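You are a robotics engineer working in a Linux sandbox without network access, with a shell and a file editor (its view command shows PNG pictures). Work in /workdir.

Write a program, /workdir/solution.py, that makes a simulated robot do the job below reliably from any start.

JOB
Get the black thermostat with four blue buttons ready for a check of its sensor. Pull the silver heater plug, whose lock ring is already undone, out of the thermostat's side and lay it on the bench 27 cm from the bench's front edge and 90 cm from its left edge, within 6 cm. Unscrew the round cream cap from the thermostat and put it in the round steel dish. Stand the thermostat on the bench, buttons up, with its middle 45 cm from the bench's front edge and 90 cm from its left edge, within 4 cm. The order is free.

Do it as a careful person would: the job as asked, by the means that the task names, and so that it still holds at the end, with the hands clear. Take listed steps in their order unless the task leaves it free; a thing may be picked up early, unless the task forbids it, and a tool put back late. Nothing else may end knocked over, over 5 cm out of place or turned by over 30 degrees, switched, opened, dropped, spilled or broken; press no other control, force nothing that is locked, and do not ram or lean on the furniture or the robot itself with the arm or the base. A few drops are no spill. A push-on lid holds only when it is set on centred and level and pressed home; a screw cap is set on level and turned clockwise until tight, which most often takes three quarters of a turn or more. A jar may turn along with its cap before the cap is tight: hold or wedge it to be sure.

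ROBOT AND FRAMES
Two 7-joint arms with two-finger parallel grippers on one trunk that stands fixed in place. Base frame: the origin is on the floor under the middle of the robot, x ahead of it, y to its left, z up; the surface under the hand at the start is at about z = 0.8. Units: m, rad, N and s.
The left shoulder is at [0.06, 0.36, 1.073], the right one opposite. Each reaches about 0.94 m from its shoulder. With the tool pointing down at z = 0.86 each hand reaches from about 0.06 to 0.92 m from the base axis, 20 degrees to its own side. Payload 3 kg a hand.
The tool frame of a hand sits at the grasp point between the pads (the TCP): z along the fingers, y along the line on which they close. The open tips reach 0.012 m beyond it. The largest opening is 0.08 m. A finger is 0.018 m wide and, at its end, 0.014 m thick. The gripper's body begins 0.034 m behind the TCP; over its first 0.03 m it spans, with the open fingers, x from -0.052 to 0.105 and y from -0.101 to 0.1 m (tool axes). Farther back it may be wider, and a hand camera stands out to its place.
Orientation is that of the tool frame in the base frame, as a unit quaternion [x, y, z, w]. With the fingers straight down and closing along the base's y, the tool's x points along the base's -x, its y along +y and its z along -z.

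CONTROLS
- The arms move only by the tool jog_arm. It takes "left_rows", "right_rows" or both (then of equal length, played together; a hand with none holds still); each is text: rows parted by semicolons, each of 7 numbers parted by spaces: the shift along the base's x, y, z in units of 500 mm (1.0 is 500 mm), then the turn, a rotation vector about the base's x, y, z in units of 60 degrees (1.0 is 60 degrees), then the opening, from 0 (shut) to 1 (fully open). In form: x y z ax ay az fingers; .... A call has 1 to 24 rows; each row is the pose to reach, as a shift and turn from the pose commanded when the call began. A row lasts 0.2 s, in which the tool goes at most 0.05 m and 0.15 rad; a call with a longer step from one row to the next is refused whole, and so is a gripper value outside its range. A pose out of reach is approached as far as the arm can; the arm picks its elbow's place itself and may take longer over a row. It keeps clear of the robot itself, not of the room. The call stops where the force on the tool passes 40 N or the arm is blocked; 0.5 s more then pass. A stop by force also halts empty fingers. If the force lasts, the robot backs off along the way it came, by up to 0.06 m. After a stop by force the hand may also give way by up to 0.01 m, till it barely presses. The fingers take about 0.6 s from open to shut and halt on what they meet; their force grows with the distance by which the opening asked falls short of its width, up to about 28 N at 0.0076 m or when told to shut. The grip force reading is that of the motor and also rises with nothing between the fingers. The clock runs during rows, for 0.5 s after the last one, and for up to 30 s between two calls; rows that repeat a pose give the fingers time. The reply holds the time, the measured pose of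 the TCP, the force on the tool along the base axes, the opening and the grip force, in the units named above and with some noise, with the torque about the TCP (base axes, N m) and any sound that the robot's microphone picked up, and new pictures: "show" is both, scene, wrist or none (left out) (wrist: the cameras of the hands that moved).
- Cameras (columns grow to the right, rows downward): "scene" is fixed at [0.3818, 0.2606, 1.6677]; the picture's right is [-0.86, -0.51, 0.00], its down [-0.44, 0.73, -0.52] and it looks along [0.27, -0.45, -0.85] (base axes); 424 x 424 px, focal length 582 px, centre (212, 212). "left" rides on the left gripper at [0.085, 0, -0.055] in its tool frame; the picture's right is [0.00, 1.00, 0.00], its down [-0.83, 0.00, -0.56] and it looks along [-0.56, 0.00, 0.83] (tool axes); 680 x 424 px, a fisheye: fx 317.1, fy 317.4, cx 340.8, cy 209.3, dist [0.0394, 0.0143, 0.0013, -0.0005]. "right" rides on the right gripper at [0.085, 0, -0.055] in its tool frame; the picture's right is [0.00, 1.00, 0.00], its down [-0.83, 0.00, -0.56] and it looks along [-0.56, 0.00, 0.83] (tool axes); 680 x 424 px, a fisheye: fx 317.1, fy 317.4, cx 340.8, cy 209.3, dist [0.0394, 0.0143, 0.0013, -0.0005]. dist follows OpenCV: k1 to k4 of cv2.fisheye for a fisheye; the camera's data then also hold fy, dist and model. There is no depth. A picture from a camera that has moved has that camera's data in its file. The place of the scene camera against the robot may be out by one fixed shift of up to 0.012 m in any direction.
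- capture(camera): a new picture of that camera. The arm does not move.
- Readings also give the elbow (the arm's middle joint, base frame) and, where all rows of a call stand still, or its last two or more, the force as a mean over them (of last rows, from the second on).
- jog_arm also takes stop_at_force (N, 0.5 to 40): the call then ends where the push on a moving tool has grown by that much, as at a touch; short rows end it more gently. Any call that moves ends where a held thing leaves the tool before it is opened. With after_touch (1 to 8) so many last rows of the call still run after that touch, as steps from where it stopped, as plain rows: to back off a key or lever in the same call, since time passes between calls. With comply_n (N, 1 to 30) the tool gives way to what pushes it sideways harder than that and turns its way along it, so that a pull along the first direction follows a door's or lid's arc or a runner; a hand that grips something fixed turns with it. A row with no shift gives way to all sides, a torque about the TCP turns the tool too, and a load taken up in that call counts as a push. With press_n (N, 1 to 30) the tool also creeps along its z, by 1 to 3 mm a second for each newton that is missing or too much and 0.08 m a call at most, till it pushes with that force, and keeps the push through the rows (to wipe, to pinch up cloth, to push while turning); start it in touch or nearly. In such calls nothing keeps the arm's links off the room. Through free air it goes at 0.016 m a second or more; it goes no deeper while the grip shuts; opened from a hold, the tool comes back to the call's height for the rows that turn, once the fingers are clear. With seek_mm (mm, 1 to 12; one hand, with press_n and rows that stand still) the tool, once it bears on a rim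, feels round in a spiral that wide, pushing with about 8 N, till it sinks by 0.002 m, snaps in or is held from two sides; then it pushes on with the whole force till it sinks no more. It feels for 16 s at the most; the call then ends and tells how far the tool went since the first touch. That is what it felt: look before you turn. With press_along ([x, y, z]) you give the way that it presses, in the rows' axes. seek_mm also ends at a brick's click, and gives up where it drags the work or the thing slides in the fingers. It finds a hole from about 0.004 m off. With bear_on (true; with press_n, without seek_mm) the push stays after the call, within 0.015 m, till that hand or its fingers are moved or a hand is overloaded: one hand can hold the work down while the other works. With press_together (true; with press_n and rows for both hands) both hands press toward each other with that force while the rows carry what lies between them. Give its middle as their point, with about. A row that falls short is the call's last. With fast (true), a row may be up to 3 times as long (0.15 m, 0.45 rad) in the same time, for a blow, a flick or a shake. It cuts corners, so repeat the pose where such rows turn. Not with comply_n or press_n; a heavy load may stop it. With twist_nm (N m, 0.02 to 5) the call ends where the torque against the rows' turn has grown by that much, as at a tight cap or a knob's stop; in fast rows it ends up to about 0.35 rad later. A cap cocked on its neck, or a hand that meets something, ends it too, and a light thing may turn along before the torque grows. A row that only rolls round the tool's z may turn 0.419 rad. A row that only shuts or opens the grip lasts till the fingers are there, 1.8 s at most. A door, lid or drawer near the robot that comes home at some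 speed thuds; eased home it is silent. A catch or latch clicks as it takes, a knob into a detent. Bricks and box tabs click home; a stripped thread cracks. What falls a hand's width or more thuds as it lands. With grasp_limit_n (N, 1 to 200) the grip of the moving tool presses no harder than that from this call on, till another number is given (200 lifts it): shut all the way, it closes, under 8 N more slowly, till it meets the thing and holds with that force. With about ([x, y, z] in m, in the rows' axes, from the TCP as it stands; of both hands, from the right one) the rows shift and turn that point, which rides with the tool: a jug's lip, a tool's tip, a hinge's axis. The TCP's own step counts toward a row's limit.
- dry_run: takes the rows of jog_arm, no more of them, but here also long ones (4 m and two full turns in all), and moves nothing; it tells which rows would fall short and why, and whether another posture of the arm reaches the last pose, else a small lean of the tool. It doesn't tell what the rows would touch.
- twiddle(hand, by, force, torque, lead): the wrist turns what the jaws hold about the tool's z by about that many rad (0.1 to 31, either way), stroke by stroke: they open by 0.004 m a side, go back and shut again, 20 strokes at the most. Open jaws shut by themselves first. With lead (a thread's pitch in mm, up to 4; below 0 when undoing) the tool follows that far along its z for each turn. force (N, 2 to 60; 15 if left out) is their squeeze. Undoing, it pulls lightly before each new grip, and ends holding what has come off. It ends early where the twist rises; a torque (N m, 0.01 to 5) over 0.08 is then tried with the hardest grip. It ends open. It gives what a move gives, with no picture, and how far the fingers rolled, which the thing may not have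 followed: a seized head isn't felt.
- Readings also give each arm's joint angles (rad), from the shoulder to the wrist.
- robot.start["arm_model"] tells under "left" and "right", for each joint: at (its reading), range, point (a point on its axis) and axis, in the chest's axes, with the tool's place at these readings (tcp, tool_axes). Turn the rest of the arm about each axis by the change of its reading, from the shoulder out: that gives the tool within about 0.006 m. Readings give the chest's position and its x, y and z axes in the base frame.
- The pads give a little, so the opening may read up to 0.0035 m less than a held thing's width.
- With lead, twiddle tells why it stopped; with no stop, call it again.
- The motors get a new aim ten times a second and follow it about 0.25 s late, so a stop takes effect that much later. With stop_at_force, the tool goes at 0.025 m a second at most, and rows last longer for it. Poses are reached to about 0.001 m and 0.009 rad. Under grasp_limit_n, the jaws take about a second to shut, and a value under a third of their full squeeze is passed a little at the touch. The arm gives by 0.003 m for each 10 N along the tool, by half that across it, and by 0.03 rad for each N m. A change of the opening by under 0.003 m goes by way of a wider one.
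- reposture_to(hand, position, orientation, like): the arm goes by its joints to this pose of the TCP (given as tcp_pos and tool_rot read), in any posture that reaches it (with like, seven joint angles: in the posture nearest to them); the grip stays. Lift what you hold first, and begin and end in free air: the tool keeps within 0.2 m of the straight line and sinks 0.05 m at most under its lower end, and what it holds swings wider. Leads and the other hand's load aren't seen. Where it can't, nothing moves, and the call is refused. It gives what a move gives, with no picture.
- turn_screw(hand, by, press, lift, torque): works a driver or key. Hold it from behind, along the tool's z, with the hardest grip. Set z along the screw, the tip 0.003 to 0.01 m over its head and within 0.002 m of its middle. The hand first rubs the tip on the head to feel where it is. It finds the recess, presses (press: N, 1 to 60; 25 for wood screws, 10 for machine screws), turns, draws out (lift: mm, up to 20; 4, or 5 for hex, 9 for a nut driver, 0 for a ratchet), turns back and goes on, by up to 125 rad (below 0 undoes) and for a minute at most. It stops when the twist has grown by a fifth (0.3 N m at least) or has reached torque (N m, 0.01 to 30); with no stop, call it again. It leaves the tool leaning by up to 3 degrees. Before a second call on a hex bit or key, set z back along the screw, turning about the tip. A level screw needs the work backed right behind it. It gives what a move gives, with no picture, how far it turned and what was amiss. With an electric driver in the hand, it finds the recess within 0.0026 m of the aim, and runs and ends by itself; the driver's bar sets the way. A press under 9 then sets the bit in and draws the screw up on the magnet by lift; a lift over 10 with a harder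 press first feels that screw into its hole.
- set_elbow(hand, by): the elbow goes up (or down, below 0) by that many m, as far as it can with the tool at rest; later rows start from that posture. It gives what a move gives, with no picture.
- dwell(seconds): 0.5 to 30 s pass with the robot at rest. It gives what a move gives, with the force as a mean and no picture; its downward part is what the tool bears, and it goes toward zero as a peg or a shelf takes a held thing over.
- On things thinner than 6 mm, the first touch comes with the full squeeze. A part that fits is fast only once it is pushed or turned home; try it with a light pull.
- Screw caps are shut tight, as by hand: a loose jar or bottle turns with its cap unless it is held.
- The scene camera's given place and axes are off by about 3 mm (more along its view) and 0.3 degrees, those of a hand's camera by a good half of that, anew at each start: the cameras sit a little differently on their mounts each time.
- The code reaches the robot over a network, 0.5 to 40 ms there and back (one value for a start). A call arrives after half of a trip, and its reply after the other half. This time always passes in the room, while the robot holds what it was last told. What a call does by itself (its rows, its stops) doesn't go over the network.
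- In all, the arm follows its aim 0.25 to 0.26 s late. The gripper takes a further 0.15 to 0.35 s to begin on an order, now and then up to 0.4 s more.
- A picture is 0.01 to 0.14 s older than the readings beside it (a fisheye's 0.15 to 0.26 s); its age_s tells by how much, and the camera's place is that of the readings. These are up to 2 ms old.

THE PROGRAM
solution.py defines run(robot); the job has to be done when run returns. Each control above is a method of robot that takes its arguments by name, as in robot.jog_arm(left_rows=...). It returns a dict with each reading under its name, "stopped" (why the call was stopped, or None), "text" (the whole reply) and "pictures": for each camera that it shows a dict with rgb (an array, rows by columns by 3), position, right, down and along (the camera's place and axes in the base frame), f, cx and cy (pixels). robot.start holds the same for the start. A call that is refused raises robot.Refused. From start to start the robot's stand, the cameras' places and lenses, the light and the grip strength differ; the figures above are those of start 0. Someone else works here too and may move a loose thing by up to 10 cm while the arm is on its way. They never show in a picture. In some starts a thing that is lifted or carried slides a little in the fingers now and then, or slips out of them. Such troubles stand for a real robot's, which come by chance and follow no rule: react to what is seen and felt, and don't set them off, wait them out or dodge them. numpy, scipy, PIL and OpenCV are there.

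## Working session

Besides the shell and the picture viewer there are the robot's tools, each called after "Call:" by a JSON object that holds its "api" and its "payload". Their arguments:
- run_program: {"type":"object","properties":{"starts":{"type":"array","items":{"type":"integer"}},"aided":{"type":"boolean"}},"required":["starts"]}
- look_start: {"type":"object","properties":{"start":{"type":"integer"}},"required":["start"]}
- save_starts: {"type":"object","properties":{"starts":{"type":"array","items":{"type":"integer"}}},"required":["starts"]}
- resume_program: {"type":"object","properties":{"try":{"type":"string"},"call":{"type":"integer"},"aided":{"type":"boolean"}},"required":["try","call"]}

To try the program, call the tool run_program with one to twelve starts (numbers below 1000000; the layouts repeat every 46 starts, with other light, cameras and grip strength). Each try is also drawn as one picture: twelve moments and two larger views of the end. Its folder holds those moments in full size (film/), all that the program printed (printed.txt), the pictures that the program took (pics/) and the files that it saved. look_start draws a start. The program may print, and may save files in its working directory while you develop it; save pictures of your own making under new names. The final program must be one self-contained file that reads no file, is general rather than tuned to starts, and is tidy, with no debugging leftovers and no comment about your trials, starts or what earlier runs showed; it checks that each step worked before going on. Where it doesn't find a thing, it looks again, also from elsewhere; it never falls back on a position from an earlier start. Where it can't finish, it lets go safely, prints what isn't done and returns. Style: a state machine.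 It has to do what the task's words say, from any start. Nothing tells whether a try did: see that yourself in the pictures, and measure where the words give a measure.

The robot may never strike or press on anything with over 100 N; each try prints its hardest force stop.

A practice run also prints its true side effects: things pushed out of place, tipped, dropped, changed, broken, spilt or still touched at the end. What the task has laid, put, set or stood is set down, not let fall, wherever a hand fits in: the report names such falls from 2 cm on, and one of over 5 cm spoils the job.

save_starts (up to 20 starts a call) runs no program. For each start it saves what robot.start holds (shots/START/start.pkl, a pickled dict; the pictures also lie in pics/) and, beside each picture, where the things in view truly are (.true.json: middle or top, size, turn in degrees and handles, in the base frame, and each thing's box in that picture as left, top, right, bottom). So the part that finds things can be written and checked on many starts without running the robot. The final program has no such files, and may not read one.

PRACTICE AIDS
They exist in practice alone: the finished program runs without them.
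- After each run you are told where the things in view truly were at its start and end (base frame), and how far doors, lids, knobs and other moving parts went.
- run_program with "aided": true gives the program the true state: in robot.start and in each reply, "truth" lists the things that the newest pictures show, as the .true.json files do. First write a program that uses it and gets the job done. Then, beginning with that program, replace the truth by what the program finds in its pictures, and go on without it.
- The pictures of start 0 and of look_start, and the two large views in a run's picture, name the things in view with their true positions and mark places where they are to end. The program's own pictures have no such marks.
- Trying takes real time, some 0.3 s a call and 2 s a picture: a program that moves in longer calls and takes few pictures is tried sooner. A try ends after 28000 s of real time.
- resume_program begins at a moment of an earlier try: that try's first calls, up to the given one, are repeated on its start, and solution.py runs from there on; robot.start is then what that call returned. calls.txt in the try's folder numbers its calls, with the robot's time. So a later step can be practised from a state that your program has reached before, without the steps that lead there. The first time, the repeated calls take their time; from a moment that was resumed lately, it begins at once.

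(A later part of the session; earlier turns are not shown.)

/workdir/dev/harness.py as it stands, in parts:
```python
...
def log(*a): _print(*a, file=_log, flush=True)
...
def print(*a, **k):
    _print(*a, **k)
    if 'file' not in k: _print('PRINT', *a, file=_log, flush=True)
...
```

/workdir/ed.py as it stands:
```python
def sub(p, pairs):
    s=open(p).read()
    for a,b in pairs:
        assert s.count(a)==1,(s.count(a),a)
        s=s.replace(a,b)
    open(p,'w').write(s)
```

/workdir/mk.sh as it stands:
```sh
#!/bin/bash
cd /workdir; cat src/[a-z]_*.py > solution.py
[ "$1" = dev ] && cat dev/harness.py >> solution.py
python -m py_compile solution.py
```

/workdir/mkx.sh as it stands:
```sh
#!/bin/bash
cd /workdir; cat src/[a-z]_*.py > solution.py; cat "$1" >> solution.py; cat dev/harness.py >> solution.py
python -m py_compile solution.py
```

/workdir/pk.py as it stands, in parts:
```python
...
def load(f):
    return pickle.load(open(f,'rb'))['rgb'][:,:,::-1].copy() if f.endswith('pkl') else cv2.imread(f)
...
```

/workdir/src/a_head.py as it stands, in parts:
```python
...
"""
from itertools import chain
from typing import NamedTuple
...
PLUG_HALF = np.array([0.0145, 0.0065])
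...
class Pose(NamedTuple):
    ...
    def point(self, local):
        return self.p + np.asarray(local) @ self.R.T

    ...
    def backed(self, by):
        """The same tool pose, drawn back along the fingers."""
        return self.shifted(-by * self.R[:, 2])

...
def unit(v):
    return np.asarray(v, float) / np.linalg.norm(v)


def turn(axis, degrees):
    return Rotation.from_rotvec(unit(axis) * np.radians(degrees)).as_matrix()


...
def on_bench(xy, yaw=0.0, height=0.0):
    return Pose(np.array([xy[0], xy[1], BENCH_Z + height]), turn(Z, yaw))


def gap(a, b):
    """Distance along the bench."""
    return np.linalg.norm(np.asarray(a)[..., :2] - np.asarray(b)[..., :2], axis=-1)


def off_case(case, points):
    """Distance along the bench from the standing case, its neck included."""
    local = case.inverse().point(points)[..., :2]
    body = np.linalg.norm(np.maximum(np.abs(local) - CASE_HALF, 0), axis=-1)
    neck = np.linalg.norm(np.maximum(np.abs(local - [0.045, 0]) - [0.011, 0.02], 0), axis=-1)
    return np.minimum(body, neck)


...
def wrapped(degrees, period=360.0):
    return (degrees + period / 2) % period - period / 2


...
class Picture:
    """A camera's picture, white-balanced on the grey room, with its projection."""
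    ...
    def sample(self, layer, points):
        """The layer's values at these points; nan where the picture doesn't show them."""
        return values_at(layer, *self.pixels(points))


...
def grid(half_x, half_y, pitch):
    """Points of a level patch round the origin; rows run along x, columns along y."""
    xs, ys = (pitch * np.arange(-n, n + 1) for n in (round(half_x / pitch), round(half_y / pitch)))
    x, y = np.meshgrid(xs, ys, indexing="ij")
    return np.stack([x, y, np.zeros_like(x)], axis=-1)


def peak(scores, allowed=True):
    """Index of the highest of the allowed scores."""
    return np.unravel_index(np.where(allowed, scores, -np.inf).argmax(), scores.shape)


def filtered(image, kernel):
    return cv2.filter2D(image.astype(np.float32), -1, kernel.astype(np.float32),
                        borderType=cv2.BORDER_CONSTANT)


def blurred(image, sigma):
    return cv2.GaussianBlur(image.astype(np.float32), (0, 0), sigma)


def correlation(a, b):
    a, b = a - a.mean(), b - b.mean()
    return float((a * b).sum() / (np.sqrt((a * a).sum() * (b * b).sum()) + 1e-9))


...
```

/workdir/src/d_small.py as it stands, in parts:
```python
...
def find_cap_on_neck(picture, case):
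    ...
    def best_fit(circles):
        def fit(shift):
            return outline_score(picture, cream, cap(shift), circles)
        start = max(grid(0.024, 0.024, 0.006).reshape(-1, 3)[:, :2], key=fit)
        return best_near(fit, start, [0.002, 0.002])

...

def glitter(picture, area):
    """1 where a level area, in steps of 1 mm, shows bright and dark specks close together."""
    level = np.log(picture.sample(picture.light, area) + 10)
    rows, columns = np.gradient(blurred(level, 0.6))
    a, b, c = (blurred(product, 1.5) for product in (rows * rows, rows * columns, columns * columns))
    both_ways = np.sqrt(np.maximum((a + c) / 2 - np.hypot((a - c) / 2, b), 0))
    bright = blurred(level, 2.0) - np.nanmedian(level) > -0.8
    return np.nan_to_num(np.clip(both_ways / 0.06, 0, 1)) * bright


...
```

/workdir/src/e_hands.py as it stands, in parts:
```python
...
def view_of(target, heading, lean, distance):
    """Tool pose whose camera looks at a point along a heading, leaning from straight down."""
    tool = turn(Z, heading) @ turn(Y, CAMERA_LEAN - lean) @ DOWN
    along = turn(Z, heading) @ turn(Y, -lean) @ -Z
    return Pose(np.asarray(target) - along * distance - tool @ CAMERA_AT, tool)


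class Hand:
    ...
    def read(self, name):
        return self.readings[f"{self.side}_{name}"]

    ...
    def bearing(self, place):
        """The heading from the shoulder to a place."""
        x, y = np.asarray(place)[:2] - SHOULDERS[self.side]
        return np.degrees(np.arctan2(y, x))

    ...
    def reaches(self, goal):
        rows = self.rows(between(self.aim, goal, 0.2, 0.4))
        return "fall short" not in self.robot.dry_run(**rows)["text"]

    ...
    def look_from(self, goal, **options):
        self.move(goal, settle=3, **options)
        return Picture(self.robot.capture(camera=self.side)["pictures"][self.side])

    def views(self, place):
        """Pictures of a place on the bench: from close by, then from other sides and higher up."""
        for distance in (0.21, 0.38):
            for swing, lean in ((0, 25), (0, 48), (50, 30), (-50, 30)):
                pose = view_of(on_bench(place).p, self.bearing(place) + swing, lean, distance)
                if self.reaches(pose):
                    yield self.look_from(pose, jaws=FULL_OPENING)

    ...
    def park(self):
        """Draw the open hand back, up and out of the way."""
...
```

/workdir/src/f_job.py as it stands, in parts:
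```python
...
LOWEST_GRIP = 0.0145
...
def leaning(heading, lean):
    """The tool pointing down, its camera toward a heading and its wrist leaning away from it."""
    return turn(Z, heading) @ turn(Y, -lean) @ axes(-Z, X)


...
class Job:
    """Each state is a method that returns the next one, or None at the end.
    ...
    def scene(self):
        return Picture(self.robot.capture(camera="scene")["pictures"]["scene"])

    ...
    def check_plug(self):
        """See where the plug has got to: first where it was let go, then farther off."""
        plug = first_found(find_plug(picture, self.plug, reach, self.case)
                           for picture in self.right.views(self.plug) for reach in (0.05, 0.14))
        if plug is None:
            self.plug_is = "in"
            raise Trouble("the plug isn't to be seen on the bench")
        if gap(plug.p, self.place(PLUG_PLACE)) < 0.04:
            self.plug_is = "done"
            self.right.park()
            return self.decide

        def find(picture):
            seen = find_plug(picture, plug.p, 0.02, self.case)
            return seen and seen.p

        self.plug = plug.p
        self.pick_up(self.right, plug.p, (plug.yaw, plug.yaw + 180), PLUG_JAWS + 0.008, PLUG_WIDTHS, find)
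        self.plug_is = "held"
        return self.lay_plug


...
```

```bash
cd /workdir && awk '/\.84 /,/\.128 /' runs/036_start1/log.txt | cut -c1-140; grep "TRUE.*thermo" runs/036_start1/log.txt; grep "bring_case\|present_cap" runs/036_start1/log.txt | cut -c1-130 | head -12
```

```text
  .84 131.6 bring_case/clear l p=[0.7194, 0.088, 0.9901] F=[-0.1, 0.0, -0.5] o=0.08,0.0455
  .85 135.1 bring_case/clear l p=[0.4509, 0.581, 1.1184] F=[0.3, -0.5, 0.3] o=0.08,0.0455
      TRUE 135.9 sensor cap [0.555, -0.123, 0.871] 18.0 1
  .86 135.9 put_cap/look_into_dish r p=[0.555, -0.1231, 0.8696] F=[0.2, -0.1, -0.3] o=0.08,0.0455
      TRUE 139.2 sensor cap [0.569, 0.07, 0.808] -47.0 0
   STOP 88 139.2 put_cap/look_into_dish stopped in row 14 (right hand): the held thing left the tool; the commanded pose is now the measured
  .88 139.2 put_cap/look_into_dish r p=[0.5267, 0.1553, 0.8755] F=[-0.5, 0.3, 0.6] o=0.08,0.0
PRINT put_cap: the right hand didn't get there: stopped in row 14 (right hand): the held thing left the tool
  .89 140.3 recover/clear r p=[0.5271, 0.1546, 0.8757] F=[0.11, 0.01, 0.14] o=0.08,0.0138
  .90 141.4 recover/clear r p=[0.5647, 0.1191, 0.9729] F=[0.4, 0.5, -0.3] o=0.08,0.0138
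  .91 142.3 recover/clear r p=[0.5647, 0.1198, 0.9909] F=[0.2, -0.1, 0.1] o=0.08,0.0138
  .92 145.4 recover/clear r p=[0.4503, -0.3503, 1.122] F=[0.9, 0.7, -0.6] o=0.08,0.0798
  .93 146.1 recover/clear l p=[0.4517, 0.5804, 1.1185] F=[-0.07, 0.46, 0.03] o=0.08,0.0798
  .94 151.6 check_cap r p=[0.4508, -0.3502, 1.1219] F=[0.02, -0.01, -0.04] o=0.08,0.0
  .96 155.5 check_cap r p=[0.5185, 0.1445, 0.9223] F=[0.17, 0.48, 0.07] o=0.08,0.0802
   find_dish p097_check_cap_right [0.4895 0.1955 0.8   ]  err [-1. -5.]
   find_loose_cap p097_check_cap_right None  err 
   find_loose_cap p097_check_cap_right [0.5674 0.0685 0.8075]  err [-2. -1.]
  .99 158.0 fetch_cap/pick_up r p=[0.5689, 0.0683, 0.9248] F=[-0.4, 0.8, -0.6] o=0.08,0.0668
  .100 159.3 fetch_cap/pick_up r p=[0.5687, 0.0665, 0.8854] F=[0.06, 0.17, -0.18] o=0.08,0.0668
   find_loose_cap p101_fetch_cap_right [0.5701 0.0685 0.8075]  err [ 1. -1.]
  .102 160.5 fetch_cap/pick_up r p=[0.5713, 0.0655, 0.8347] F=[-0.7, -0.8, 0.5] o=0.08,0.0668
  .103 161.4 fetch_cap/pick_up r p=[0.5703, 0.0693, 0.8353] F=[0.2, 0.6, -0.4] o=0.08,0.0668
  .104 162.7 fetch_cap/pick_up r p=[0.5703, 0.0705, 0.8162] F=[-0.4, -0.4, 0.0] o=0.08,0.0668
  .105 164.8 fetch_cap/pick_up r p=[0.5703, 0.0705, 0.8162] F=[0.15, 0.13, 0.14] o=0.08,0.0453
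      TRUE 165.7 sensor cap [0.57, 0.07, 0.823] -48.0 0
  .106 165.7 fetch_cap/pick_up r p=[0.5703, 0.0704, 0.8311] F=[-0.2, 0.5, -0.1] o=0.08,0.0453
      TRUE 166.6 sensor cap [0.57, 0.071, 0.863] -48.0 0
  .107 166.6 put_cap/look_into_dish r p=[0.57, 0.0715, 0.8716] F=[0.5, 0.3, -0.1] o=0.08,0.0453
      TRUE 171.9 sensor cap [0.522, 0.169, 0.869] 166.0 30
  .109 171.9 put_cap/look_into_dish r p=[0.5252, 0.1657, 0.8762] F=[-0.2, 0.14, -0.14] o=0.08,0.0453
  .110 172.6 put_cap/look_into_dish r p=[0.5252, 0.1657, 0.876] F=[0.2, -0.01, 0.06] o=0.08,0.0453
   find_dish p111_put_cap_right [0.488  0.2015 0.8   ]  err [-2.  2.]
      TRUE 174.4 sensor cap [0.467, 0.229, 0.822] 156.0 0
   STOP 113 174.4 put_cap stopped in row 6 (right hand): the held thing left the tool; the commanded pose is now the measured one
  .113 174.4 put_cap r p=[0.4637, 0.2286, 0.8694] F=[-0.83, 1.32, 0.29] o=0.08,0.034
PRINT put_cap: the right hand didn't get there: stopped in row 6 (right hand): the held thing left the tool
  .114 175.5 recover/clear r p=[0.4637, 0.2286, 0.8694] F=[-0.11, -0.01, 0.12] o=0.08,0.0481
  .115 176.6 recover/clear r p=[0.5026, 0.1888, 0.9642] F=[0.2, 0.1, 0.1] o=0.08,0.0481
  .116 177.3 recover/clear r p=[0.5044, 0.1888, 0.9894] F=[-0.8, -0.6, -0.3] o=0.08,0.0481
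  .117 180.6 recover/clear r p=[0.448, -0.3532, 1.1207] F=[-0.3, 0.5, 0.1] o=0.08,0.0799
  .118 181.3 recover/clear l p=[0.4515, 0.5806, 1.1185] F=[0.11, -0.02, 0.25] o=0.08,0.0799
  .119 186.8 check_cap r p=[0.4487, -0.3528, 1.122] F=[-0.05, -0.03, -0.15] o=0.08,0.0
  .121 191.1 check_cap r p=[0.4565, 0.2195, 0.9221] F=[0.24, -0.06, -0.04] o=0.08,0.0798
   find_dish p122_check_cap_right [0.4865 0.1985 0.8   ]  err [-4. -2.]
   find_loose_cap p122_check_cap_right [0.4659 0.2276 0.8215]  err [-1. -1.]
  .123 192.3 check_cap r p=[0.4677, 0.2312, 1.0325] F=[-0.7, 0.4, -0.3] o=0.08,0.0798
  .124 196.6 check_cap r p=[0.4503, -0.3495, 1.1206] F=[0.0, 0.1, 0.4] o=0.08,0.0798
   find_case p125_grip_case_scene [0.7187 0.0012 0.8   ] 0.2 err [1. 3.]
  .128 201.4 grip_case/measure_case l p=[0.7069, -0.001, 0.9687] F=[0.6, -0.2, -0.06] o=0.08,0.0798
      TRUE 0.0 thermostat [0.72, 0.0, 0.828] -90.0 0
      TRUE 32.9 thermostat [0.633, 0.042, 0.846] -158.0 38
      TRUE 123.4 thermostat [0.623, 0.066, 0.828] -90.0 0
      TRUE 127.5 thermostat [0.718, -0.002, 0.829] -90.0 0
      TRUE 243.1 thermostat [0.81, -0.054, 0.829] -69.0 0
  .22 28.6 present_cap/carry_case l p=[0.7197, 0.0401, 0.8444] F=[0.3, -0.2, -0.1] o=0.0691,0.0801
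  .23 32.9 present_cap/carry_case l p=[0.6671, 0.0662, 0.8581] F=[0.0, -0.7, -2.3] o=0.0691,0.0801
  .24 35.0 present_cap l p=[0.6672, 0.066, 0.8559] F=[-2.2, 0.91, 8.91] o=0.0691,0.0801
  .73 115.4 bring_case/level_case/carry_case l p=[0.6681, 0.0662, 0.8559] F=[-0.6, -0.6, 8.7] o=0.0691,0.0455
  .74 116.3 bring_case/level_case/carry_case l p=[0.6681, 0.0663, 0.8559] F=[0.1, -1.3, 6.4] o=0.0691,0.0455
  .75 117.2 bring_case/level_case/carry_case l p=[0.6677, 0.0664, 0.856] F=[1.6, -0.1, 4.2] o=0.0691,0.0455
  .76 118.1 bring_case/level_case/carry_case l p=[0.6666, 0.0655, 0.8559] F=[2.0, -0.3, 2.8] o=0.0691,0.0455
  .77 123.4 bring_case/level_case/carry_case l p=[0.6224, 0.1058, 0.8439] F=[-0.9, 0.5, -0.1] o=0.0691,0.0455
  .78 124.3 bring_case/carry_case l p=[0.6225, 0.1058, 0.8439] F=[-0.12, -0.25, 0.09] o=0.0691,0.0455
  .79 125.2 bring_case/carry_case l p=[0.6244, 0.1062, 0.8444] F=[-0.2, -0.1, -1.7] o=0.0691,0.0455
  .80 127.5 bring_case/carry_case l p=[0.7176, 0.0384, 0.845] F=[0.5, 0.8, -1.9] o=0.0691,0.0455
   STOP 81 128.7 bring_case/clear/set_case_down stopped in row 1 (left hand): the force on the tool changed by as much as was aske
```

```bash
cd /workdir && cat > dev/x6.py <<'EOF'

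def run(robot):
    job = Job(robot); right = job.right
    job.left.park(); right.park(); job.scene()
    p = np.array(robot.truth['fan plug']['centre'])
    rng = np.random.default_rng(int(robot.start['pictures']['scene']['rgb'].sum()) % 1000)
    for swing, lean in ((0, 25), (50, 30), (-50, 30)):
        pose = view_of(on_bench(p[:2] + rng.uniform(-0.05, 0.05, 2)).p, right.bearing(p) + swing, lean, 0.21)
        if right.reaches(pose): right.look_from(pose)
    for h in (101, 200):
        right.look_from(Pose(on_bench(p, 0, LOWEST_GRIP).p, leaning(h, 0)).backed(0.07), jaws=0.04)
EOF
./mkx.sh dev/x6.py; python - <<'EOF'
import json,glob
for f in sorted(glob.glob('shots/0/*.true.json'))[:1]+glob.glob('shots/0/pics/*scene*.true.json'):
    t=json.load(open(f)); t=t if isinstance(t,list) else t.get('things',t)
    for x in t:
        if 'plug' in x['name'] or 'lock' in x['name']: print(x)
EOF
```

```text
{'name': 'heater plug', 'centre': [0.664, -0.013, 0.832], 'size': [0.013, 0.014, 0.029], 'yaw': 104.0, 'tilt': 90, 'foot_top_z': [0.826, 0.839], 'box': [145, 272, 157, 286]}
{'name': 'fan lock ring', 'centre': [0.615, -0.225, 0.808], 'handles': [[0.615, -0.225, 0.808]], 'moves': 'turns', 'axis': [0.09, -0.99, -0.08], 'pivot': [0.615, -0.22, 0.808], 'now': 360.0, 'shut_open': [0.0, 360.0], 'box': [238, 200, 247, 209]}
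{'name': 'fan plug', 'centre': [0.616, -0.236, 0.807], 'size': [0.013, 0.014, 0.029], 'yaw': 11.0, 'tilt': 95, 'foot_top_z': [0.796, 0.818], 'box': [240, 192, 251, 207]}
{'name': 'heater lock ring', 'centre': [0.664, -0.002, 0.832], 'handles': [[0.664, -0.002, 0.832]], 'moves': 'turns', 'axis': [0.0, -1.0, 0.0], 'pivot': [0.664, 0.003, 0.832], 'now': 360.0, 'shut_open': [0.0, 360.0]}
```

Call:
{"api": "run_program", "payload": {"starts": [5,6,7,8], "aided": true}}

```text
start 5: the program ran to its end; ended at 20 s after 16 calls; force stops 0; side effects: none; picture: runs/037_start5/film.png
truly, at the start (base frame, m): heater plug middle [0.664, -0.013, 0.832], turned 104.0 degrees; sensor housing middle [0.712, 0.051, 0.829], slid to 0.0 (shut 0.0, open 0.0); thermostat middle [0.67, 0.05, 0.828], turned -90.0 degrees; nut middle [0.458, 0.236, 0.818], turned -40.0 degrees; nut middle [0.448, 0.268, 0.818], turned -70.0 degrees; steel parts dish middle [0.44, 0.25, 0.821], turned -90.0 degrees; nut middle [0.422, 0.242, 0.818], turned -90.0 degrees; heater lead middle [0.645, 0.122, 0.805]; fan lock ring middle [0.615, -0.225, 0.808], turned to 360.0 degrees (shut 0.0, open 360.0); fan plug middle [0.616, -0.236, 0.807], turned 11.0 degrees; warming plate middle [0.715, 0.41, 0.808], turned -90.0 degrees; sensor cap middle [0.725, 0.051, 0.829], turned -90.0 degrees; heater lock ring middle [0.664, -0.002, 0.832], turned to 360.0 degrees (shut 0.0, open 360.0); capacitor middle [0.8, 0.265, 0.807], turned -60.0 degrees; terminal block middle [0.82, 0.295, 0.805], turned -78.0 degrees; supply lead middle [0.729, -0.009, 0.807]
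truly, at the end (base frame, m): heater plug middle [0.664, -0.013, 0.832], turned 104.0 degrees; sensor housing middle [0.712, 0.051, 0.829], slid to 0.0 (shut 0.0, open 0.0); thermostat middle [0.67, 0.05, 0.828], turned -90.0 degrees; fan lock ring middle [0.615, -0.225, 0.808], turned to 360.0 degrees (shut 0.0, open 360.0); fan plug middle [0.616, -0.236, 0.807], turned 11.0 degrees; fan lead middle [0.732, -0.432, 0.802]; heater lock ring middle [0.664, -0.002, 0.832], turned to 360.0 degrees (shut 0.0, open 360.0); output socket middle [0.664, 0.001, 0.832], slid to 0.0 (shut 0.0, open 0.0); supply lead middle [0.729, -0.009, 0.807]; power button middle [0.663, 0.023, 0.855], slid to -0.0 (shut 0.0, open 0.001); settings button middle [0.678, 0.023, 0.855], slid to -0.0 (shut 0.0, open 0.001); fan rotor middle [0.864, -0.349, 0.856], turned to -0.0 degrees (shut 0.0, open 360.0); unit button middle [0.865, -0.12, 0.858], slid to -0.0 (shut 0.0, open 0.002); cooling fan middle [0.865, -0.35, 0.851], turned -140.0 degrees; room thermometer middle [0.871, -0.121, 0.829], turned -102.0 degrees; sensor cap middle [0.725, 0.051, 0.829], turned -90.0 degrees
truly, parts that move: sensor housing slides from 0 (shut) to 0 (open) mm: 0 at the start, 0 to 0 on the way, 0 at the end; fan lock ring turns from 0 (shut) to 360 (open) degrees: 360 at the start, 360 to 360 on the way, 360 at the end; heater lock ring turns from 0 (shut) to 360 (open) degrees: 360 at the start, 360 to 360 on the way, 360 at the end; unit button slides from 0 (shut) to 2 (open) mm: -0 at the start, -0 to -0 on the way, -0 at the end; fan rotor turns from 0 (shut) to 360 (open) degrees: -0 at the start, -0 to -0 on the way, -0 at the end; output socket slides from 0 (shut) to 0 (open) mm: 0 at the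 start, 0 to 0 on the way, 0 at the end; power button slides from 0 (shut) to 1 (open) mm: -0 at the start, -0 to -0 on the way, -0 at the end; settings button slides from 0 (shut) to 1 (open) mm: -0 at the start, -0 to -0 on the way, -0 at the end

start 6: the program ran to its end; ended at 21 s after 16 calls; force stops 0; side effects: none; picture: runs/037_start6/film.png
truly, at the start (base frame, m): heater plug middle [0.714, -0.063, 0.832], turned 104.0 degrees; sensor housing middle [0.762, 0.001, 0.829], slid to 0.0 (shut 0.0, open 0.0); thermostat middle [0.72, 0.0, 0.828], turned -90.0 degrees; nut middle [0.508, 0.186, 0.818], turned -40.0 degrees; nut middle [0.472, 0.192, 0.818], turned -90.0 degrees; nut middle [0.498, 0.218, 0.818], turned -70.0 degrees; steel parts dish middle [0.49, 0.2, 0.821], turned -90.0 degrees; fan lock ring middle [0.665, -0.275, 0.808], turned to 360.0 degrees (shut 0.0, open 360.0); fan plug middle [0.666, -0.286, 0.807], turned 11.0 degrees; heater lead middle [0.695, 0.072, 0.805]; heater lock ring middle [0.714, -0.052, 0.832], turned to 360.0 degrees (shut 0.0, open 360.0); sensor cap middle [0.775, 0.001, 0.829], turned -90.0 degrees; supply lead middle [0.779, -0.059, 0.807]; unit button middle [0.915, -0.17, 0.858], slid to -0.0 (shut 0.0, open 0.002); fan lead middle [0.782, -0.482, 0.802]; warming plate middle [0.765, 0.36, 0.808], turned -90.0 degrees
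truly, at the end (base frame, m): heater plug middle [0.714, -0.063, 0.832], turned 104.0 degrees; sensor housing middle [0.762, 0.001, 0.829], slid to 0.0 (shut 0.0, open 0.0); thermostat middle [0.72, 0.0, 0.828], turned -90.0 degrees; fan lock ring middle [0.665, -0.275, 0.808], turned to 360.0 degrees (shut 0.0, open 360.0); fan plug middle [0.666, -0.286, 0.807], turned 11.0 degrees; fan lead middle [0.782, -0.482, 0.802]; heater lock ring middle [0.714, -0.052, 0.832], turned to 360.0 degrees (shut 0.0, open 360.0); supply lead middle [0.779, -0.059, 0.807]; power button middle [0.713, -0.027, 0.855], slid to -0.0 (shut 0.0, open 0.001); settings button middle [0.728, -0.027, 0.855], slid to -0.0 (shut 0.0, open 0.001); fan rotor middle [0.914, -0.399, 0.856], turned to -0.0 degrees (shut 0.0, open 360.0); unit button middle [0.915, -0.17, 0.858], slid to -0.0 (shut 0.0, open 0.002); cooling fan middle [0.915, -0.4, 0.851], turned -140.0 degrees; room thermometer middle [0.921, -0.171, 0.829], turned -102.0 degrees; sensor cap middle [0.775, 0.001, 0.829], turned -90.0 degrees; relay board middle [0.965, -0.275, 0.808], turned -76.0 degrees
truly, parts that move: sensor housing slides from 0 (shut) to 0 (open) mm: 0 at the start, 0 to 0 on the way, 0 at the end; fan lock ring turns from 0 (shut) to 360 (open) degrees: 360 at the start, 360 to 360 on the way, 360 at the end; heater lock ring turns from 0 (shut) to 360 (open) degrees: 360 at the start, 360 to 360 on the way, 360 at the end; unit button slides from 0 (shut) to 2 (open) mm: -0 at the start, -0 to -0 on the way, -0 at the end; fan rotor turns from 0 (shut) to 360 (open) degrees: -0 at the start, -0 to -0 on the way, -0 at the end; power button slides from 0 (shut) to 1 (open) mm: -0 at the start, -0 to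 -0 on the way, -0 at the end; settings button slides from 0 (shut) to 1 (open) mm: -0 at the start, -0 to -0 on the way, -0 at the end; down arrow button slides from 0 (shut) to 1 (open) mm: -0 at the start, -0 to -0 on the way, -0 at the end

start 7: the program ran to its end; ended at 21 s after 16 calls; force stops 0; side effects: none; picture: runs/037_start7/film.png
truly, at the start (base frame, m): heater plug middle [0.714, 0.037, 0.832], turned 104.0 degrees; sensor housing middle [0.762, 0.101, 0.829], slid to 0.0 (shut 0.0, open 0.0); thermostat middle [0.72, 0.1, 0.828], turned -90.0 degrees; nut middle [0.508, 0.286, 0.818], turned -40.0 degrees; nut middle [0.472, 0.292, 0.818], turned -90.0 degrees; nut middle [0.498, 0.318, 0.818], turned -70.0 degrees; fan lock ring middle [0.665, -0.175, 0.808], turned to 360.0 degrees (shut 0.0, open 360.0); steel parts dish middle [0.49, 0.3, 0.821], turned -90.0 degrees; fan plug middle [0.666, -0.186, 0.807], turned 11.0 degrees; heater lead middle [0.695, 0.172, 0.805]; heater lock ring middle [0.714, 0.048, 0.832], turned to 360.0 degrees (shut 0.0, open 360.0); sensor cap middle [0.775, 0.101, 0.829], turned -90.0 degrees; fan lead middle [0.782, -0.382, 0.802]; supply lead middle [0.779, 0.041, 0.807]; warming plate middle [0.765, 0.46, 0.808], turned -90.0 degrees; capacitor middle [0.85, 0.315, 0.807], turned -60.0 degrees
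truly, at the end (base frame, m): heater plug middle [0.714, 0.037, 0.832], turned 104.0 degrees; sensor housing middle [0.762, 0.101, 0.829], slid to 0.0 (shut 0.0, open 0.0); thermostat middle [0.72, 0.1, 0.828], turned -90.0 degrees; fan lock ring middle [0.665, -0.175, 0.808], turned to 360.0 degrees (shut 0.0, open 360.0); fan plug middle [0.666, -0.186, 0.807], turned 11.0 degrees; fan lead middle [0.782, -0.382, 0.802]; heater lock ring middle [0.714, 0.048, 0.832], turned to 360.0 degrees (shut 0.0, open 360.0); supply lead middle [0.779, 0.041, 0.807]; power button middle [0.713, 0.073, 0.855], slid to -0.0 (shut 0.0, open 0.001); settings button middle [0.728, 0.073, 0.855], slid to -0.0 (shut 0.0, open 0.001); fan rotor middle [0.914, -0.299, 0.856], turned to -0.0 degrees (shut 0.0, open 360.0); unit button middle [0.915, -0.07, 0.858], slid to -0.0 (shut 0.0, open 0.002); cooling fan middle [0.915, -0.3, 0.851], turned -140.0 degrees; room thermometer middle [0.921, -0.071, 0.829], turned -102.0 degrees; sensor cap middle [0.775, 0.101, 0.829], turned -90.0 degrees; relay board middle [0.965, -0.175, 0.808], turned -76.0 degrees
truly, parts that move: sensor housing slides from 0 (shut) to 0 (open) mm: 0 at the start, 0 to 0 on the way, 0 at the end; fan lock ring turns from 0 (shut) to 360 (open) degrees: 360 at the start, 360 to 360 on the way, 360 at the end; heater lock ring turns from 0 (shut) to 360 (open) degrees: 360 at the start, 360 to 360 on the way, 360 at the end; unit button slides from 0 (shut) to 2 (open) mm: -0 at the start, -0 to -0 on the way, -0 at the end; fan rotor turns from 0 (shut) to 360 (open) degrees: -0 at the start, -0 to -0 on the way, -0 at the end; power button slides from 0 (shut) to 1 (open) mm: -0 at the start, -0 to -0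 on the way, -0 at the end; settings button slides from 0 (shut) to 1 (open) mm: -0 at the start, -0 to -0 on the way, -0 at the end; output socket slides from 0 (shut) to 0 (open) mm: 0 at the start, 0 to 0 on the way, 0 at the end

start 8: the program ran to its end; ended at 21 s after 16 calls; force stops 0; side effects: none; picture: runs/037_start8/film.png
truly, at the start (base frame, m): heater plug middle [0.764, -0.013, 0.832], turned 104.0 degrees; sensor housing middle [0.812, 0.051, 0.829], slid to 0.0 (shut 0.0, open 0.0); thermostat middle [0.77, 0.05, 0.828], turned -90.0 degrees; work bench top [0.8, 0.05, 0.8], turned -90.0 degrees; nut middle [0.548, 0.268, 0.818], turned -70.0 degrees; nut middle [0.558, 0.236, 0.818], turned -40.0 degrees; steel parts dish middle [0.54, 0.25, 0.821], turned -90.0 degrees; nut middle [0.522, 0.242, 0.818], turned -90.0 degrees; fan plug middle [0.716, -0.236, 0.807], turned 11.0 degrees; fan lock ring middle [0.715, -0.225, 0.808], turned to 360.0 degrees (shut 0.0, open 360.0); heater lead middle [0.745, 0.122, 0.805]; warming plate middle [0.815, 0.41, 0.808], turned -90.0 degrees; fan lead middle [0.832, -0.432, 0.802]; fan rotor middle [0.964, -0.349, 0.856], turned to -0.0 degrees (shut 0.0, open 360.0); heater lock ring middle [0.764, -0.002, 0.832], turned to 360.0 degrees (shut 0.0, open 360.0); capacitor middle [0.9, 0.265, 0.807], turned -60.0 degrees
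truly, at the end (base frame, m): heater plug middle [0.764, -0.013, 0.832], turned 104.0 degrees; sensor housing middle [0.812, 0.051, 0.829], slid to 0.0 (shut 0.0, open 0.0); thermostat middle [0.77, 0.05, 0.828], turned -90.0 degrees; work bench top [0.8, 0.05, 0.8], turned -90.0 degrees; fan lock ring middle [0.715, -0.225, 0.808], turned to 360.0 degrees (shut 0.0, open 360.0); fan plug middle [0.716, -0.236, 0.807], turned 11.0 degrees; fan lead middle [0.832, -0.432, 0.802]; heater lock ring middle [0.764, -0.002, 0.832], turned to 360.0 degrees (shut 0.0, open 360.0); output socket middle [0.764, 0.001, 0.832], slid to 0.0 (shut 0.0, open 0.0); supply lead middle [0.829, -0.009, 0.807]; power button middle [0.763, 0.023, 0.855], slid to -0.0 (shut 0.0, open 0.001); settings button middle [0.778, 0.023, 0.855], slid to -0.0 (shut 0.0, open 0.001); fan rotor middle [0.964, -0.349, 0.856], turned to -0.0 degrees (shut 0.0, open 360.0); unit button middle [0.965, -0.12, 0.858], slid to -0.0 (shut 0.0, open 0.002); cooling fan middle [0.965, -0.35, 0.851], turned -140.0 degrees; room thermometer middle [0.971, -0.121, 0.829], turned -102.0 degrees
truly, parts that move: sensor housing slides from 0 (shut) to 0 (open) mm: 0 at the start, 0 to 0 on the way, 0 at the end; fan lock ring turns from 0 (shut) to 360 (open) degrees: 360 at the start, 360 to 360 on the way, 360 at the end; fan rotor turns from 0 (shut) to 360 (open) degrees: -0 at the start, -0 to -0 on the way, -0 at the end; heater lock ring turns from 0 (shut) to 360 (open) degrees: 360 at the start, 360 to 360 on the way, 360 at the end; unit button slides from 0 (shut) to 2 (open) mm: -0 at the start, -0 to -0 on the way, -0 at the end; output socket slides from 0 (shut) to 0 (open) mm: 0 at the start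, 0 to 0 on the way, 0 at the end; power button slides from 0 (shut) to 1 (open) mm: -0 at the start, -0 to -0 on the way, -0 at the end; settings button slides from 0 (shut) to 1 (open) mm: -0 at the start, -0 to -0 on the way, -0 at the end
```

```bash
cd /workdir && cat > dev/plugdata.py <<'EOF'
import glob, pickle, numpy as np
exec(''.join(open(f).read() for f in sorted(glob.glob('/workdir/src/[a-z]_*.py'))))
def samples():
    out=[]
    for f in sorted(glob.glob('runs/037*/p*_right.pkl')+glob.glob('runs/0[3-9]*/p*_check_plug_right.pkl')):
        d=pickle.load(open(f,'rb')); T={t['name']:t for t in d['truth']}
        n='fan' if '/037' in f else 'heater'
        c=np.array(T[n+' plug']['centre']); ring=T[n+' lock ring']
        ax=-np.array(ring['axis']) if 'axis' in ring else unit(np.array(ring['centre'])-c)
        if c[2]>0.815: continue
        th=T['thermostat']; case=on_bench(th['centre'],th['yaw']+90)
        out.append((f,Picture(d),c,np.degrees(np.arctan2(ax[1],ax[0])),case))
    return out
if __name__=='__main__':
    S=samples(); print(len(S)); tiles=[]
    for f,p,c,yaw,case in S:
        a=on_bench(c,yaw,0.0065).point(grid(0.035,0.025,0.00033))
        rgb=np.dstack([np.nan_to_num(p.sample(p.data['rgb'][...,k].astype(np.float32),a)) for k in range(3)])
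        tiles.append(rgb[::-1,::-1].astype(np.uint8))
    while len(tiles)%9: tiles.append(0*tiles[0])
    from PIL import Image
    Image.fromarray(np.vstack([np.hstack(tiles[k:k+9]) for k in range(0,len(tiles),9)])).save('v/a.png')
EOF
python dev/plugdata.py
```

```text
26
```

View /workdir/v/a.png

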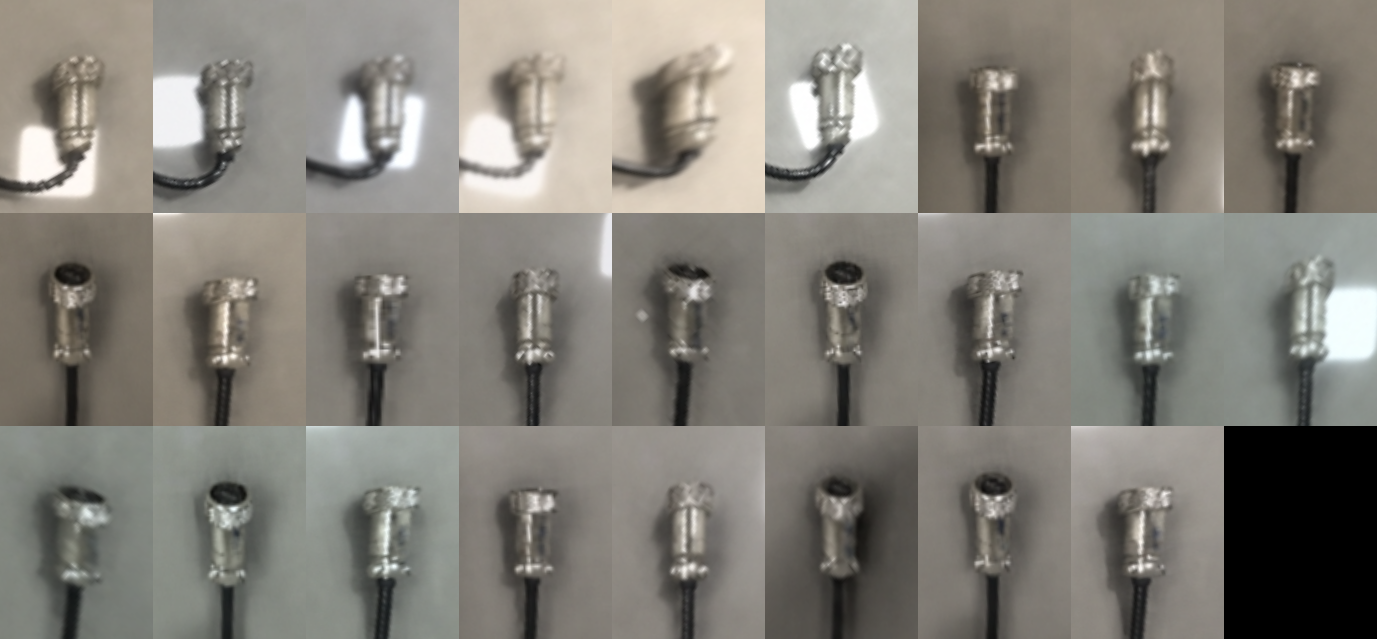

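```bash
cd /workdir && cat > dev/t_plug.py <<'EOF'
import sys; sys.path.insert(0,'dev')
from plugdata import *
def morph(image, op, width):
    return cv2.morphologyEx(image.astype(np.float32), op, cv2.getStructuringElement(cv2.MORPH_ELLIPSE, (width, width)))
def plug_layers(picture, area):
    level = np.log(picture.sample(picture.light, area) + 10)
    level = blurred(np.nan_to_num(level - np.nanmedian(level)), 0.5)
    rough = morph(level, cv2.MORPH_GRADIENT, 3)
    glare = morph(morph((level > 0.3) & (rough < 0.06), cv2.MORPH_OPEN, 3), cv2.MORPH_DILATE, 5)
    level = np.where(glare > 0, np.minimum(level, 0), level)
    sheen = np.clip(morph(level, cv2.MORPH_TOPHAT, 15) / K, 0, 1) * np.clip((level + 0.6) / 0.3, 0, 1)
    lead = np.clip(morph(level, cv2.MORPH_BLACKHAT, 9) / 0.7, 0, 1)
    return sheen, lead
def scores_of(picture, area):
    sheen, lead = plug_layers(picture, area); out=[]
    for yaw in range(0, 360, 10):
        local = (grid(0.025, 0.025, 0.001) @ turn(Z, yaw))[..., :2]
        body = (np.abs(local) < PLUG_HALF+E).all(axis=-1)
        border = (np.abs(local) < PLUG_HALF + 0.008).all(axis=-1) & (np.abs(local) > PLUG_HALF + E+0.001).any(axis=-1)
        stub = gap(local, (-0.0185, 0)) < 0.0025
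        out.append(filtered(sheen, body / body.sum() - border / border.sum()) + W * filtered(lead, stub / stub.sum() - body / body.sum()))
    return np.array(out), sheen, lead
S=samples()
for K,W,E in eval(sys.argv[1]):
    rows=[]; tiles=[]
    for f,p,c,yaw,case in S:
        area = on_bench(c, 0, PLUG_HALF[1]).point(grid(0.165, 0.165, 0.001))
        sc,sheen,lead=scores_of(p,area)
        ok=(gap(area,c)<0.14)&(off_case(case,area)>0.005)
        k,i,j=peak(sc,ok&(gap(area,c)<0.03)); e=turn(Z,-yaw)@(area[i,j]-c)*1000
        k2,i2,j2=peak(sc,ok&(gap(area,c)>0.03))
        rows.append((sc[k,i,j],e[0],e[1],wrapped(10*k-yaw),sc[k2,i2,j2]))
        if len(sys.argv)>2: print(f[5:36],np.round(rows[-1],2),np.round(area[i2,j2,:2]-case.p[:2],3))
        tiles.append((255*np.dstack([sheen,lead,0*lead])[125:205,125:205]).astype(np.uint8))
    r=np.array(rows); print(K,W,E,'min true',np.sort(r[:,0])[:3].round(2),'false',np.sort(r[:,4])[-3:].round(2),'mean',r[:,1:4].mean(0).round(1),'max',np.abs(r[:,1:4]).max(0).round(1))
while len(tiles)%9: tiles.append(0*tiles[0])
from PIL import Image
im=Image.fromarray(np.vstack([np.hstack(tiles[k:k+9]) for k in range(0,len(tiles),9)])); im.resize((im.width*2,im.height*2)).save('v/a.png')
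EOF
python dev/t_plug.py "[(0.4,0.4,0.0)]" v; python dev/t_plug.py "[(K,W,E) for K in (0.25,0.4) for W in (0.2,0.4) for E in (0,0.0005)]"
```

```text
035_start0/p139_check_plug_righ [ 0.63  1.94 -1.12 -3.43  0.46] [-0.175 -0.017]
036_start1/p165_check_plug_righ [ 0.55  1.    0.02 -8.85  0.52] [-0.198  0.008]
036_start2/p142_check_plug_righ [  0.54   1.23  -5.24 -18.62   0.53] [-0.18  0.15]
036_start3/p150_check_plug_righ [  0.43   2.54  -2.56 -11.53   0.44] [-0.182 -0.016]
036_start3/p153_check_plug_righ [  0.5    2.34  -3.54 -11.53   0.4 ] [-0.263  0.072]
036_start4/p138_check_plug_righ [ 0.58  3.6   2.01 -4.85  0.41] [-0.217 -0.018]
037_start5/p006_x_right.pkl [ 0.87 -2.08 -0.81 -5.19  0.55] [-0.004 -0.186]
037_start5/p009_x_right.pkl [ 0.75  0.91 -1.09  4.81  0.48] [-0.001 -0.157]
037_start5/p012_x_right.pkl [ 0.92 -0.91  1.09 -5.19  0.59] [-0.006 -0.183]
037_start5/p014_x_right.pkl [  0.89  -2.9    1.27 174.81   0.54] [-0.005 -0.183]
037_start5/p016_x_right.pkl [ 0.83 -1.    0.09 -5.19  0.9 ] [-0.001 -0.197]
037_start6/p006_x_right.pkl [ 0.85  1.   -0.09 -5.19  0.44] [ 0.001 -0.195]
037_start6/p009_x_right.pkl [ 0.83  0.91 -1.09 -5.19  0.53] [-0.017 -0.24 ]
037_start6/p012_x_right.pkl [ 0.86  1.   -0.09 -5.19  0.6 ] [-0.061 -0.425]
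037_start6/p014_x_right.pkl [  0.86  -2.08  -0.81 174.81   0.5 ] [ 0.005 -0.19 ]
037_start6/p016_x_right.pkl [ 0.88  1.   -0.09 -5.19  0.86] [ 0.    -0.191]
037_start7/p006_x_right.pkl [ 0.77 -0.27 -2.99 -5.19  0.5 ] [ 0.018 -0.184]
037_start7/p009_x_right.pkl [ 0.53  3.62 -4.35 -5.19  0.41] [ 0.019 -0.261]
037_start7/p012_x_right.pkl [ 0.84 -4.07 -0.63 -5.19  0.58] [ 0.044 -0.22 ]
037_start7/p014_x_right.pkl [  0.85  -4.98   0.45 174.81   0.52] [ 0.007 -0.191]
037_start7/p016_x_right.pkl [ 0.76 -0.27 -2.99 -5.19  0.94] [ 0.006 -0.19 ]
037_start8/p006_x_right.pkl [ 0.82 -0.09 -1.   -5.19  0.5 ] [-0.004 -0.185]
037_start8/p009_x_right.pkl [ 0.81 -0.18 -1.99 -5.19  0.49] [-0.007 -0.252]
037_start8/p012_x_right.pkl [   0.9    -2.99    0.27 -175.19    0.65] [-0.029 -0.409]
037_start8/p014_x_right.pkl [   0.82   -1.99    0.18 -175.19    0.55] [-0.108 -0.377]
037_start8/p016_x_right.pkl [ 0.77  0.    0.   -5.19  0.85] [-0.002 -0.196]
0.4 0.4 0.0 min true [0.43 0.5  0.53] false [0.86 0.9  0.94] mean [-0.1 -1.   1.8] max [  5.    5.2 175.2]
0.25 0.2 0 min true [0.38 0.51 0.52] false [0.79 0.81 0.82] mean [-0.2 -0.7 16.8] max [  5.    4.3 175.2]
0.25 0.2 0.0005 min true [0.36 0.49 0.49] false [0.74 0.76 0.78] mean [ -0.   -0.9 -37.4] max [  5.    4.3 175.2]
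0.25 0.4 0 min true [0.51 0.62 0.62] false [0.87 0.91 0.93] mean [-0.1 -0.8  2.2] max [  5.    4.3 175.2]
0.25 0.4 0.0005 min true [0.5  0.59 0.6 ] false [0.83 0.87 0.89] mean [  0.1  -0.9 -38.2] max [  5.    5.2 175.2]
0.4 0.2 0 min true [0.29 0.41 0.42] false [0.79 0.82 0.84] mean [-0.2 -0.8 16.4] max [  5.    4.3 175.2]
0.4 0.2 0.0005 min true [0.28 0.38 0.41] false [0.74 0.76 0.8 ] mean [ -0.   -0.8 -23.6] max [  4.9   4.3 175.2]
0.4 0.4 0 min true [0.43 0.5  0.53] false [0.86 0.9  0.94] mean [-0.1 -1.   1.8] max [  5.    5.2 175.2]
0.4 0.4 0.0005 min true [0.42 0.48 0.53] false [0.8  0.85 0.89] mean [  0.    0.1 -38.6] max [  5.   26.3 175.2]
```

```bash
cd /workdir && python - <<'EOF'
from ed import sub
s=open('src/d_small.py').read()
a=s.index('def glitter(')
s=s[:a]+'''def plug_layers(picture, area):
    """For a level area in steps of 1 mm: narrow shiny things, and thin black ones."""
    level = np.log(picture.sample(picture.light, area) + 10)
    level = blurred(np.nan_to_num(level - np.nanmedian(level)), 0.5)
    flat_and_bright = (level > 0.3) & (morphed(level, cv2.MORPH_GRADIENT, 3) < 0.06)
    glare = morphed(morphed(flat_and_bright, cv2.MORPH_OPEN, 3), cv2.MORPH_DILATE, 5)
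    level = np.where(glare > 0, np.minimum(level, 0), level)
    shine = np.clip(morphed(level, cv2.MORPH_TOPHAT, 15) / 0.3, 0, 1) * np.clip(level / 0.3 + 2, 0, 1)
    black = np.clip(morphed(level, cv2.MORPH_BLACKHAT, 9) / 0.7, 0, 1)
    return shine, black


def find_plug(pictures, around, reach, case):
    """Pose of a plug that lies on the bench, x along it, or None: a shiny body on a black lead."""
    area = on_bench(around, 0, PLUG_HALF[1]).point(grid(reach + 0.025, reach + 0.025, 0.001))
    shine, black = np.mean([plug_layers(picture, area) for picture in pictures], axis=0)
    allowed = (gap(area, around) < reach) & (off_case(case, area) > 0.005)
    best = (0.0, None)
    for yaw in range(0, 360, 10):
        local = (grid(0.025, 0.025, 0.001) @ turn(Z, yaw))[..., :2]
        outside = (np.abs(local) - PLUG_HALF).max(axis=-1)
        body, border, lead = (part / part.sum() for part in (
            outside < 0, (outside > 0.001) & (outside < 0.008),
            gap(local, (-PLUG_HALF[0] - 0.004, 0)) < 0.0025))
        scores = filtered(shine, body - border) + 0.4 * filtered(black, lead - body)
        at = peak(scores, allowed)
        if scores[at] > best[0]:
            best = (scores[at], Pose(area[at], turn(Z, yaw)))
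    return best[1] if best[0] > 0.48 else None
'''
open('src/d_small.py','w').write(s)
sub('src/a_head.py',[('''def correlation(a, b):''','''def morphed(image, operation, width):
    disc = cv2.getStructuringElement(cv2.MORPH_ELLIPSE, (width, width))
    return cv2.morphologyEx(image.astype(np.float32), operation, disc)


def correlation(a, b):'''),
('from itertools import chain','from itertools import chain, pairwise')])
sub('src/e_hands.py',[('((0, 25), (0, 48), (50, 30), (-50, 30))','((0, 25), (50, 30), (-50, 30), (0, 48))')])
sub('src/f_job.py',[('''find_plug(picture, self.plug, reach, self.case)
                           for picture in self.right.views(self.plug) for reach in (0.05, 0.14))''','''find_plug(pictures, self.plug, reach, self.case)
                           for pictures in pairwise(self.right.views(self.plug))
                           for reach in (0.05, 0.14))'''),
('find_plug(picture, plug.p, 0.02','find_plug([picture], plug.p, 0.02')])
EOF
python --version; cat > dev/t_plug.py <<'EOF'
import sys, itertools; sys.path.insert(0,'dev')
from plugdata import *
import plugdata
src=open('src/d_small.py').read().replace('return best[1] if best[0] > 0.48 else None','return best')
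exec(src)
S=samples(); G={}
for s in S: G.setdefault(s[0].split('/')[1],[]).append(s)
pat=sys.argv[1] if len(sys.argv)>1 else ''
for g,v in G.items():
    if pat not in g: continue
    for a,b in itertools.combinations(v[:3],2):
        c,yaw,case=b[2:]
        if gap(a[2],c)>0.003: continue
        sc,p=find_plug([a[1],b[1]],c,0.05,case)
        far=max((find_plug([a[1],b[1]],c+turn(Z,h)@[0.09,0,0],0.06,case)[0] for h in range(0,360,45)))
        print(g,a[0][-24:-4][:4],round(sc,2),np.round(turn(Z,-yaw)@(p.p-c)*1000)[:2],round(wrapped(p.yaw-yaw)),'false',round(far,2))
EOF
python dev/t_plug.py
```

```text
Python 3.13.15
036_start3 150_ 0.52 [ 3. -3.] -12 false 0.35
037_start5 _sta 0.82 [-1. -1.] -5 false 0.42
037_start5 _sta 0.9 [-1.  0.] -5 false 0.49
037_start5 _sta 0.8 [0. 0.] -5 false 0.42
037_start6 _sta 0.87 [ 1. -0.] -5 false 0.46
037_start6 _sta 0.9 [ 1. -0.] -5 false 0.48
037_start6 _sta 0.88 [ 1. -1.] -5 false 0.42
037_start7 _sta 0.67 [ 1. -3.] -5 false 0.43
037_start7 _sta 0.79 [-1. -2.] -5 false 0.42
037_start7 _sta 0.6 [-2. -2.] -5 false 0.39
037_start8 _sta 0.86 [-0. -1.] -5 false 0.44
037_start8 _sta 0.83 [0. 0.] -5 false 0.44
037_start8 _sta 0.83 [0. 1.] 5 false 0.38
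```

```bash
cd /workdir && sed -i 's/scores = filtered(shine, body - border) + 0.4 \* filtered(black, lead - body)/scores = filtered(shine, body - border) * (1 + filtered(black, lead - body))/' src/d_small.py && python dev/t_plug.py | cut -c1-70
```

```text
036_start3 150_ 0.44 [ 3. -3.] -12 false 0.1
037_start5 _sta 0.94 [-1. -1.] -5 false 0.26
037_start5 _sta 1.05 [-1.  0.] -5 false 0.33
037_start5 _sta 0.9 [0. 0.] -5 false 0.25
037_start6 _sta 1.01 [ 1. -0.] -5 false 0.2
037_start6 _sta 1.05 [ 1. -0.] -5 false 0.37
037_start6 _sta 1.02 [ 1. -1.] -5 false 0.3
037_start7 _sta 0.71 [ 1. -3.] -5 false 0.25
037_start7 _sta 0.88 [-1. -2.] -5 false 0.23
037_start7 _sta 0.62 [-2. -2.] -5 false 0.23
037_start8 _sta 1.0 [-0. -1.] -5 false 0.24
037_start8 _sta 0.94 [0. 0.] -5 false 0.27
037_start8 _sta 0.94 [0. 1.] 5 false 0.23
```

```bash
cd /workdir && sed -i 's/return best\[1\] if best\[0\] > 0.48 else None/return best[1] if best[0] > 0.4 else None/' src/d_small.py && sed -i 's/> 0.48 else/> 0.4 else/' dev/t_plug.py && ./mk.sh dev
```

```text
(no output)
```

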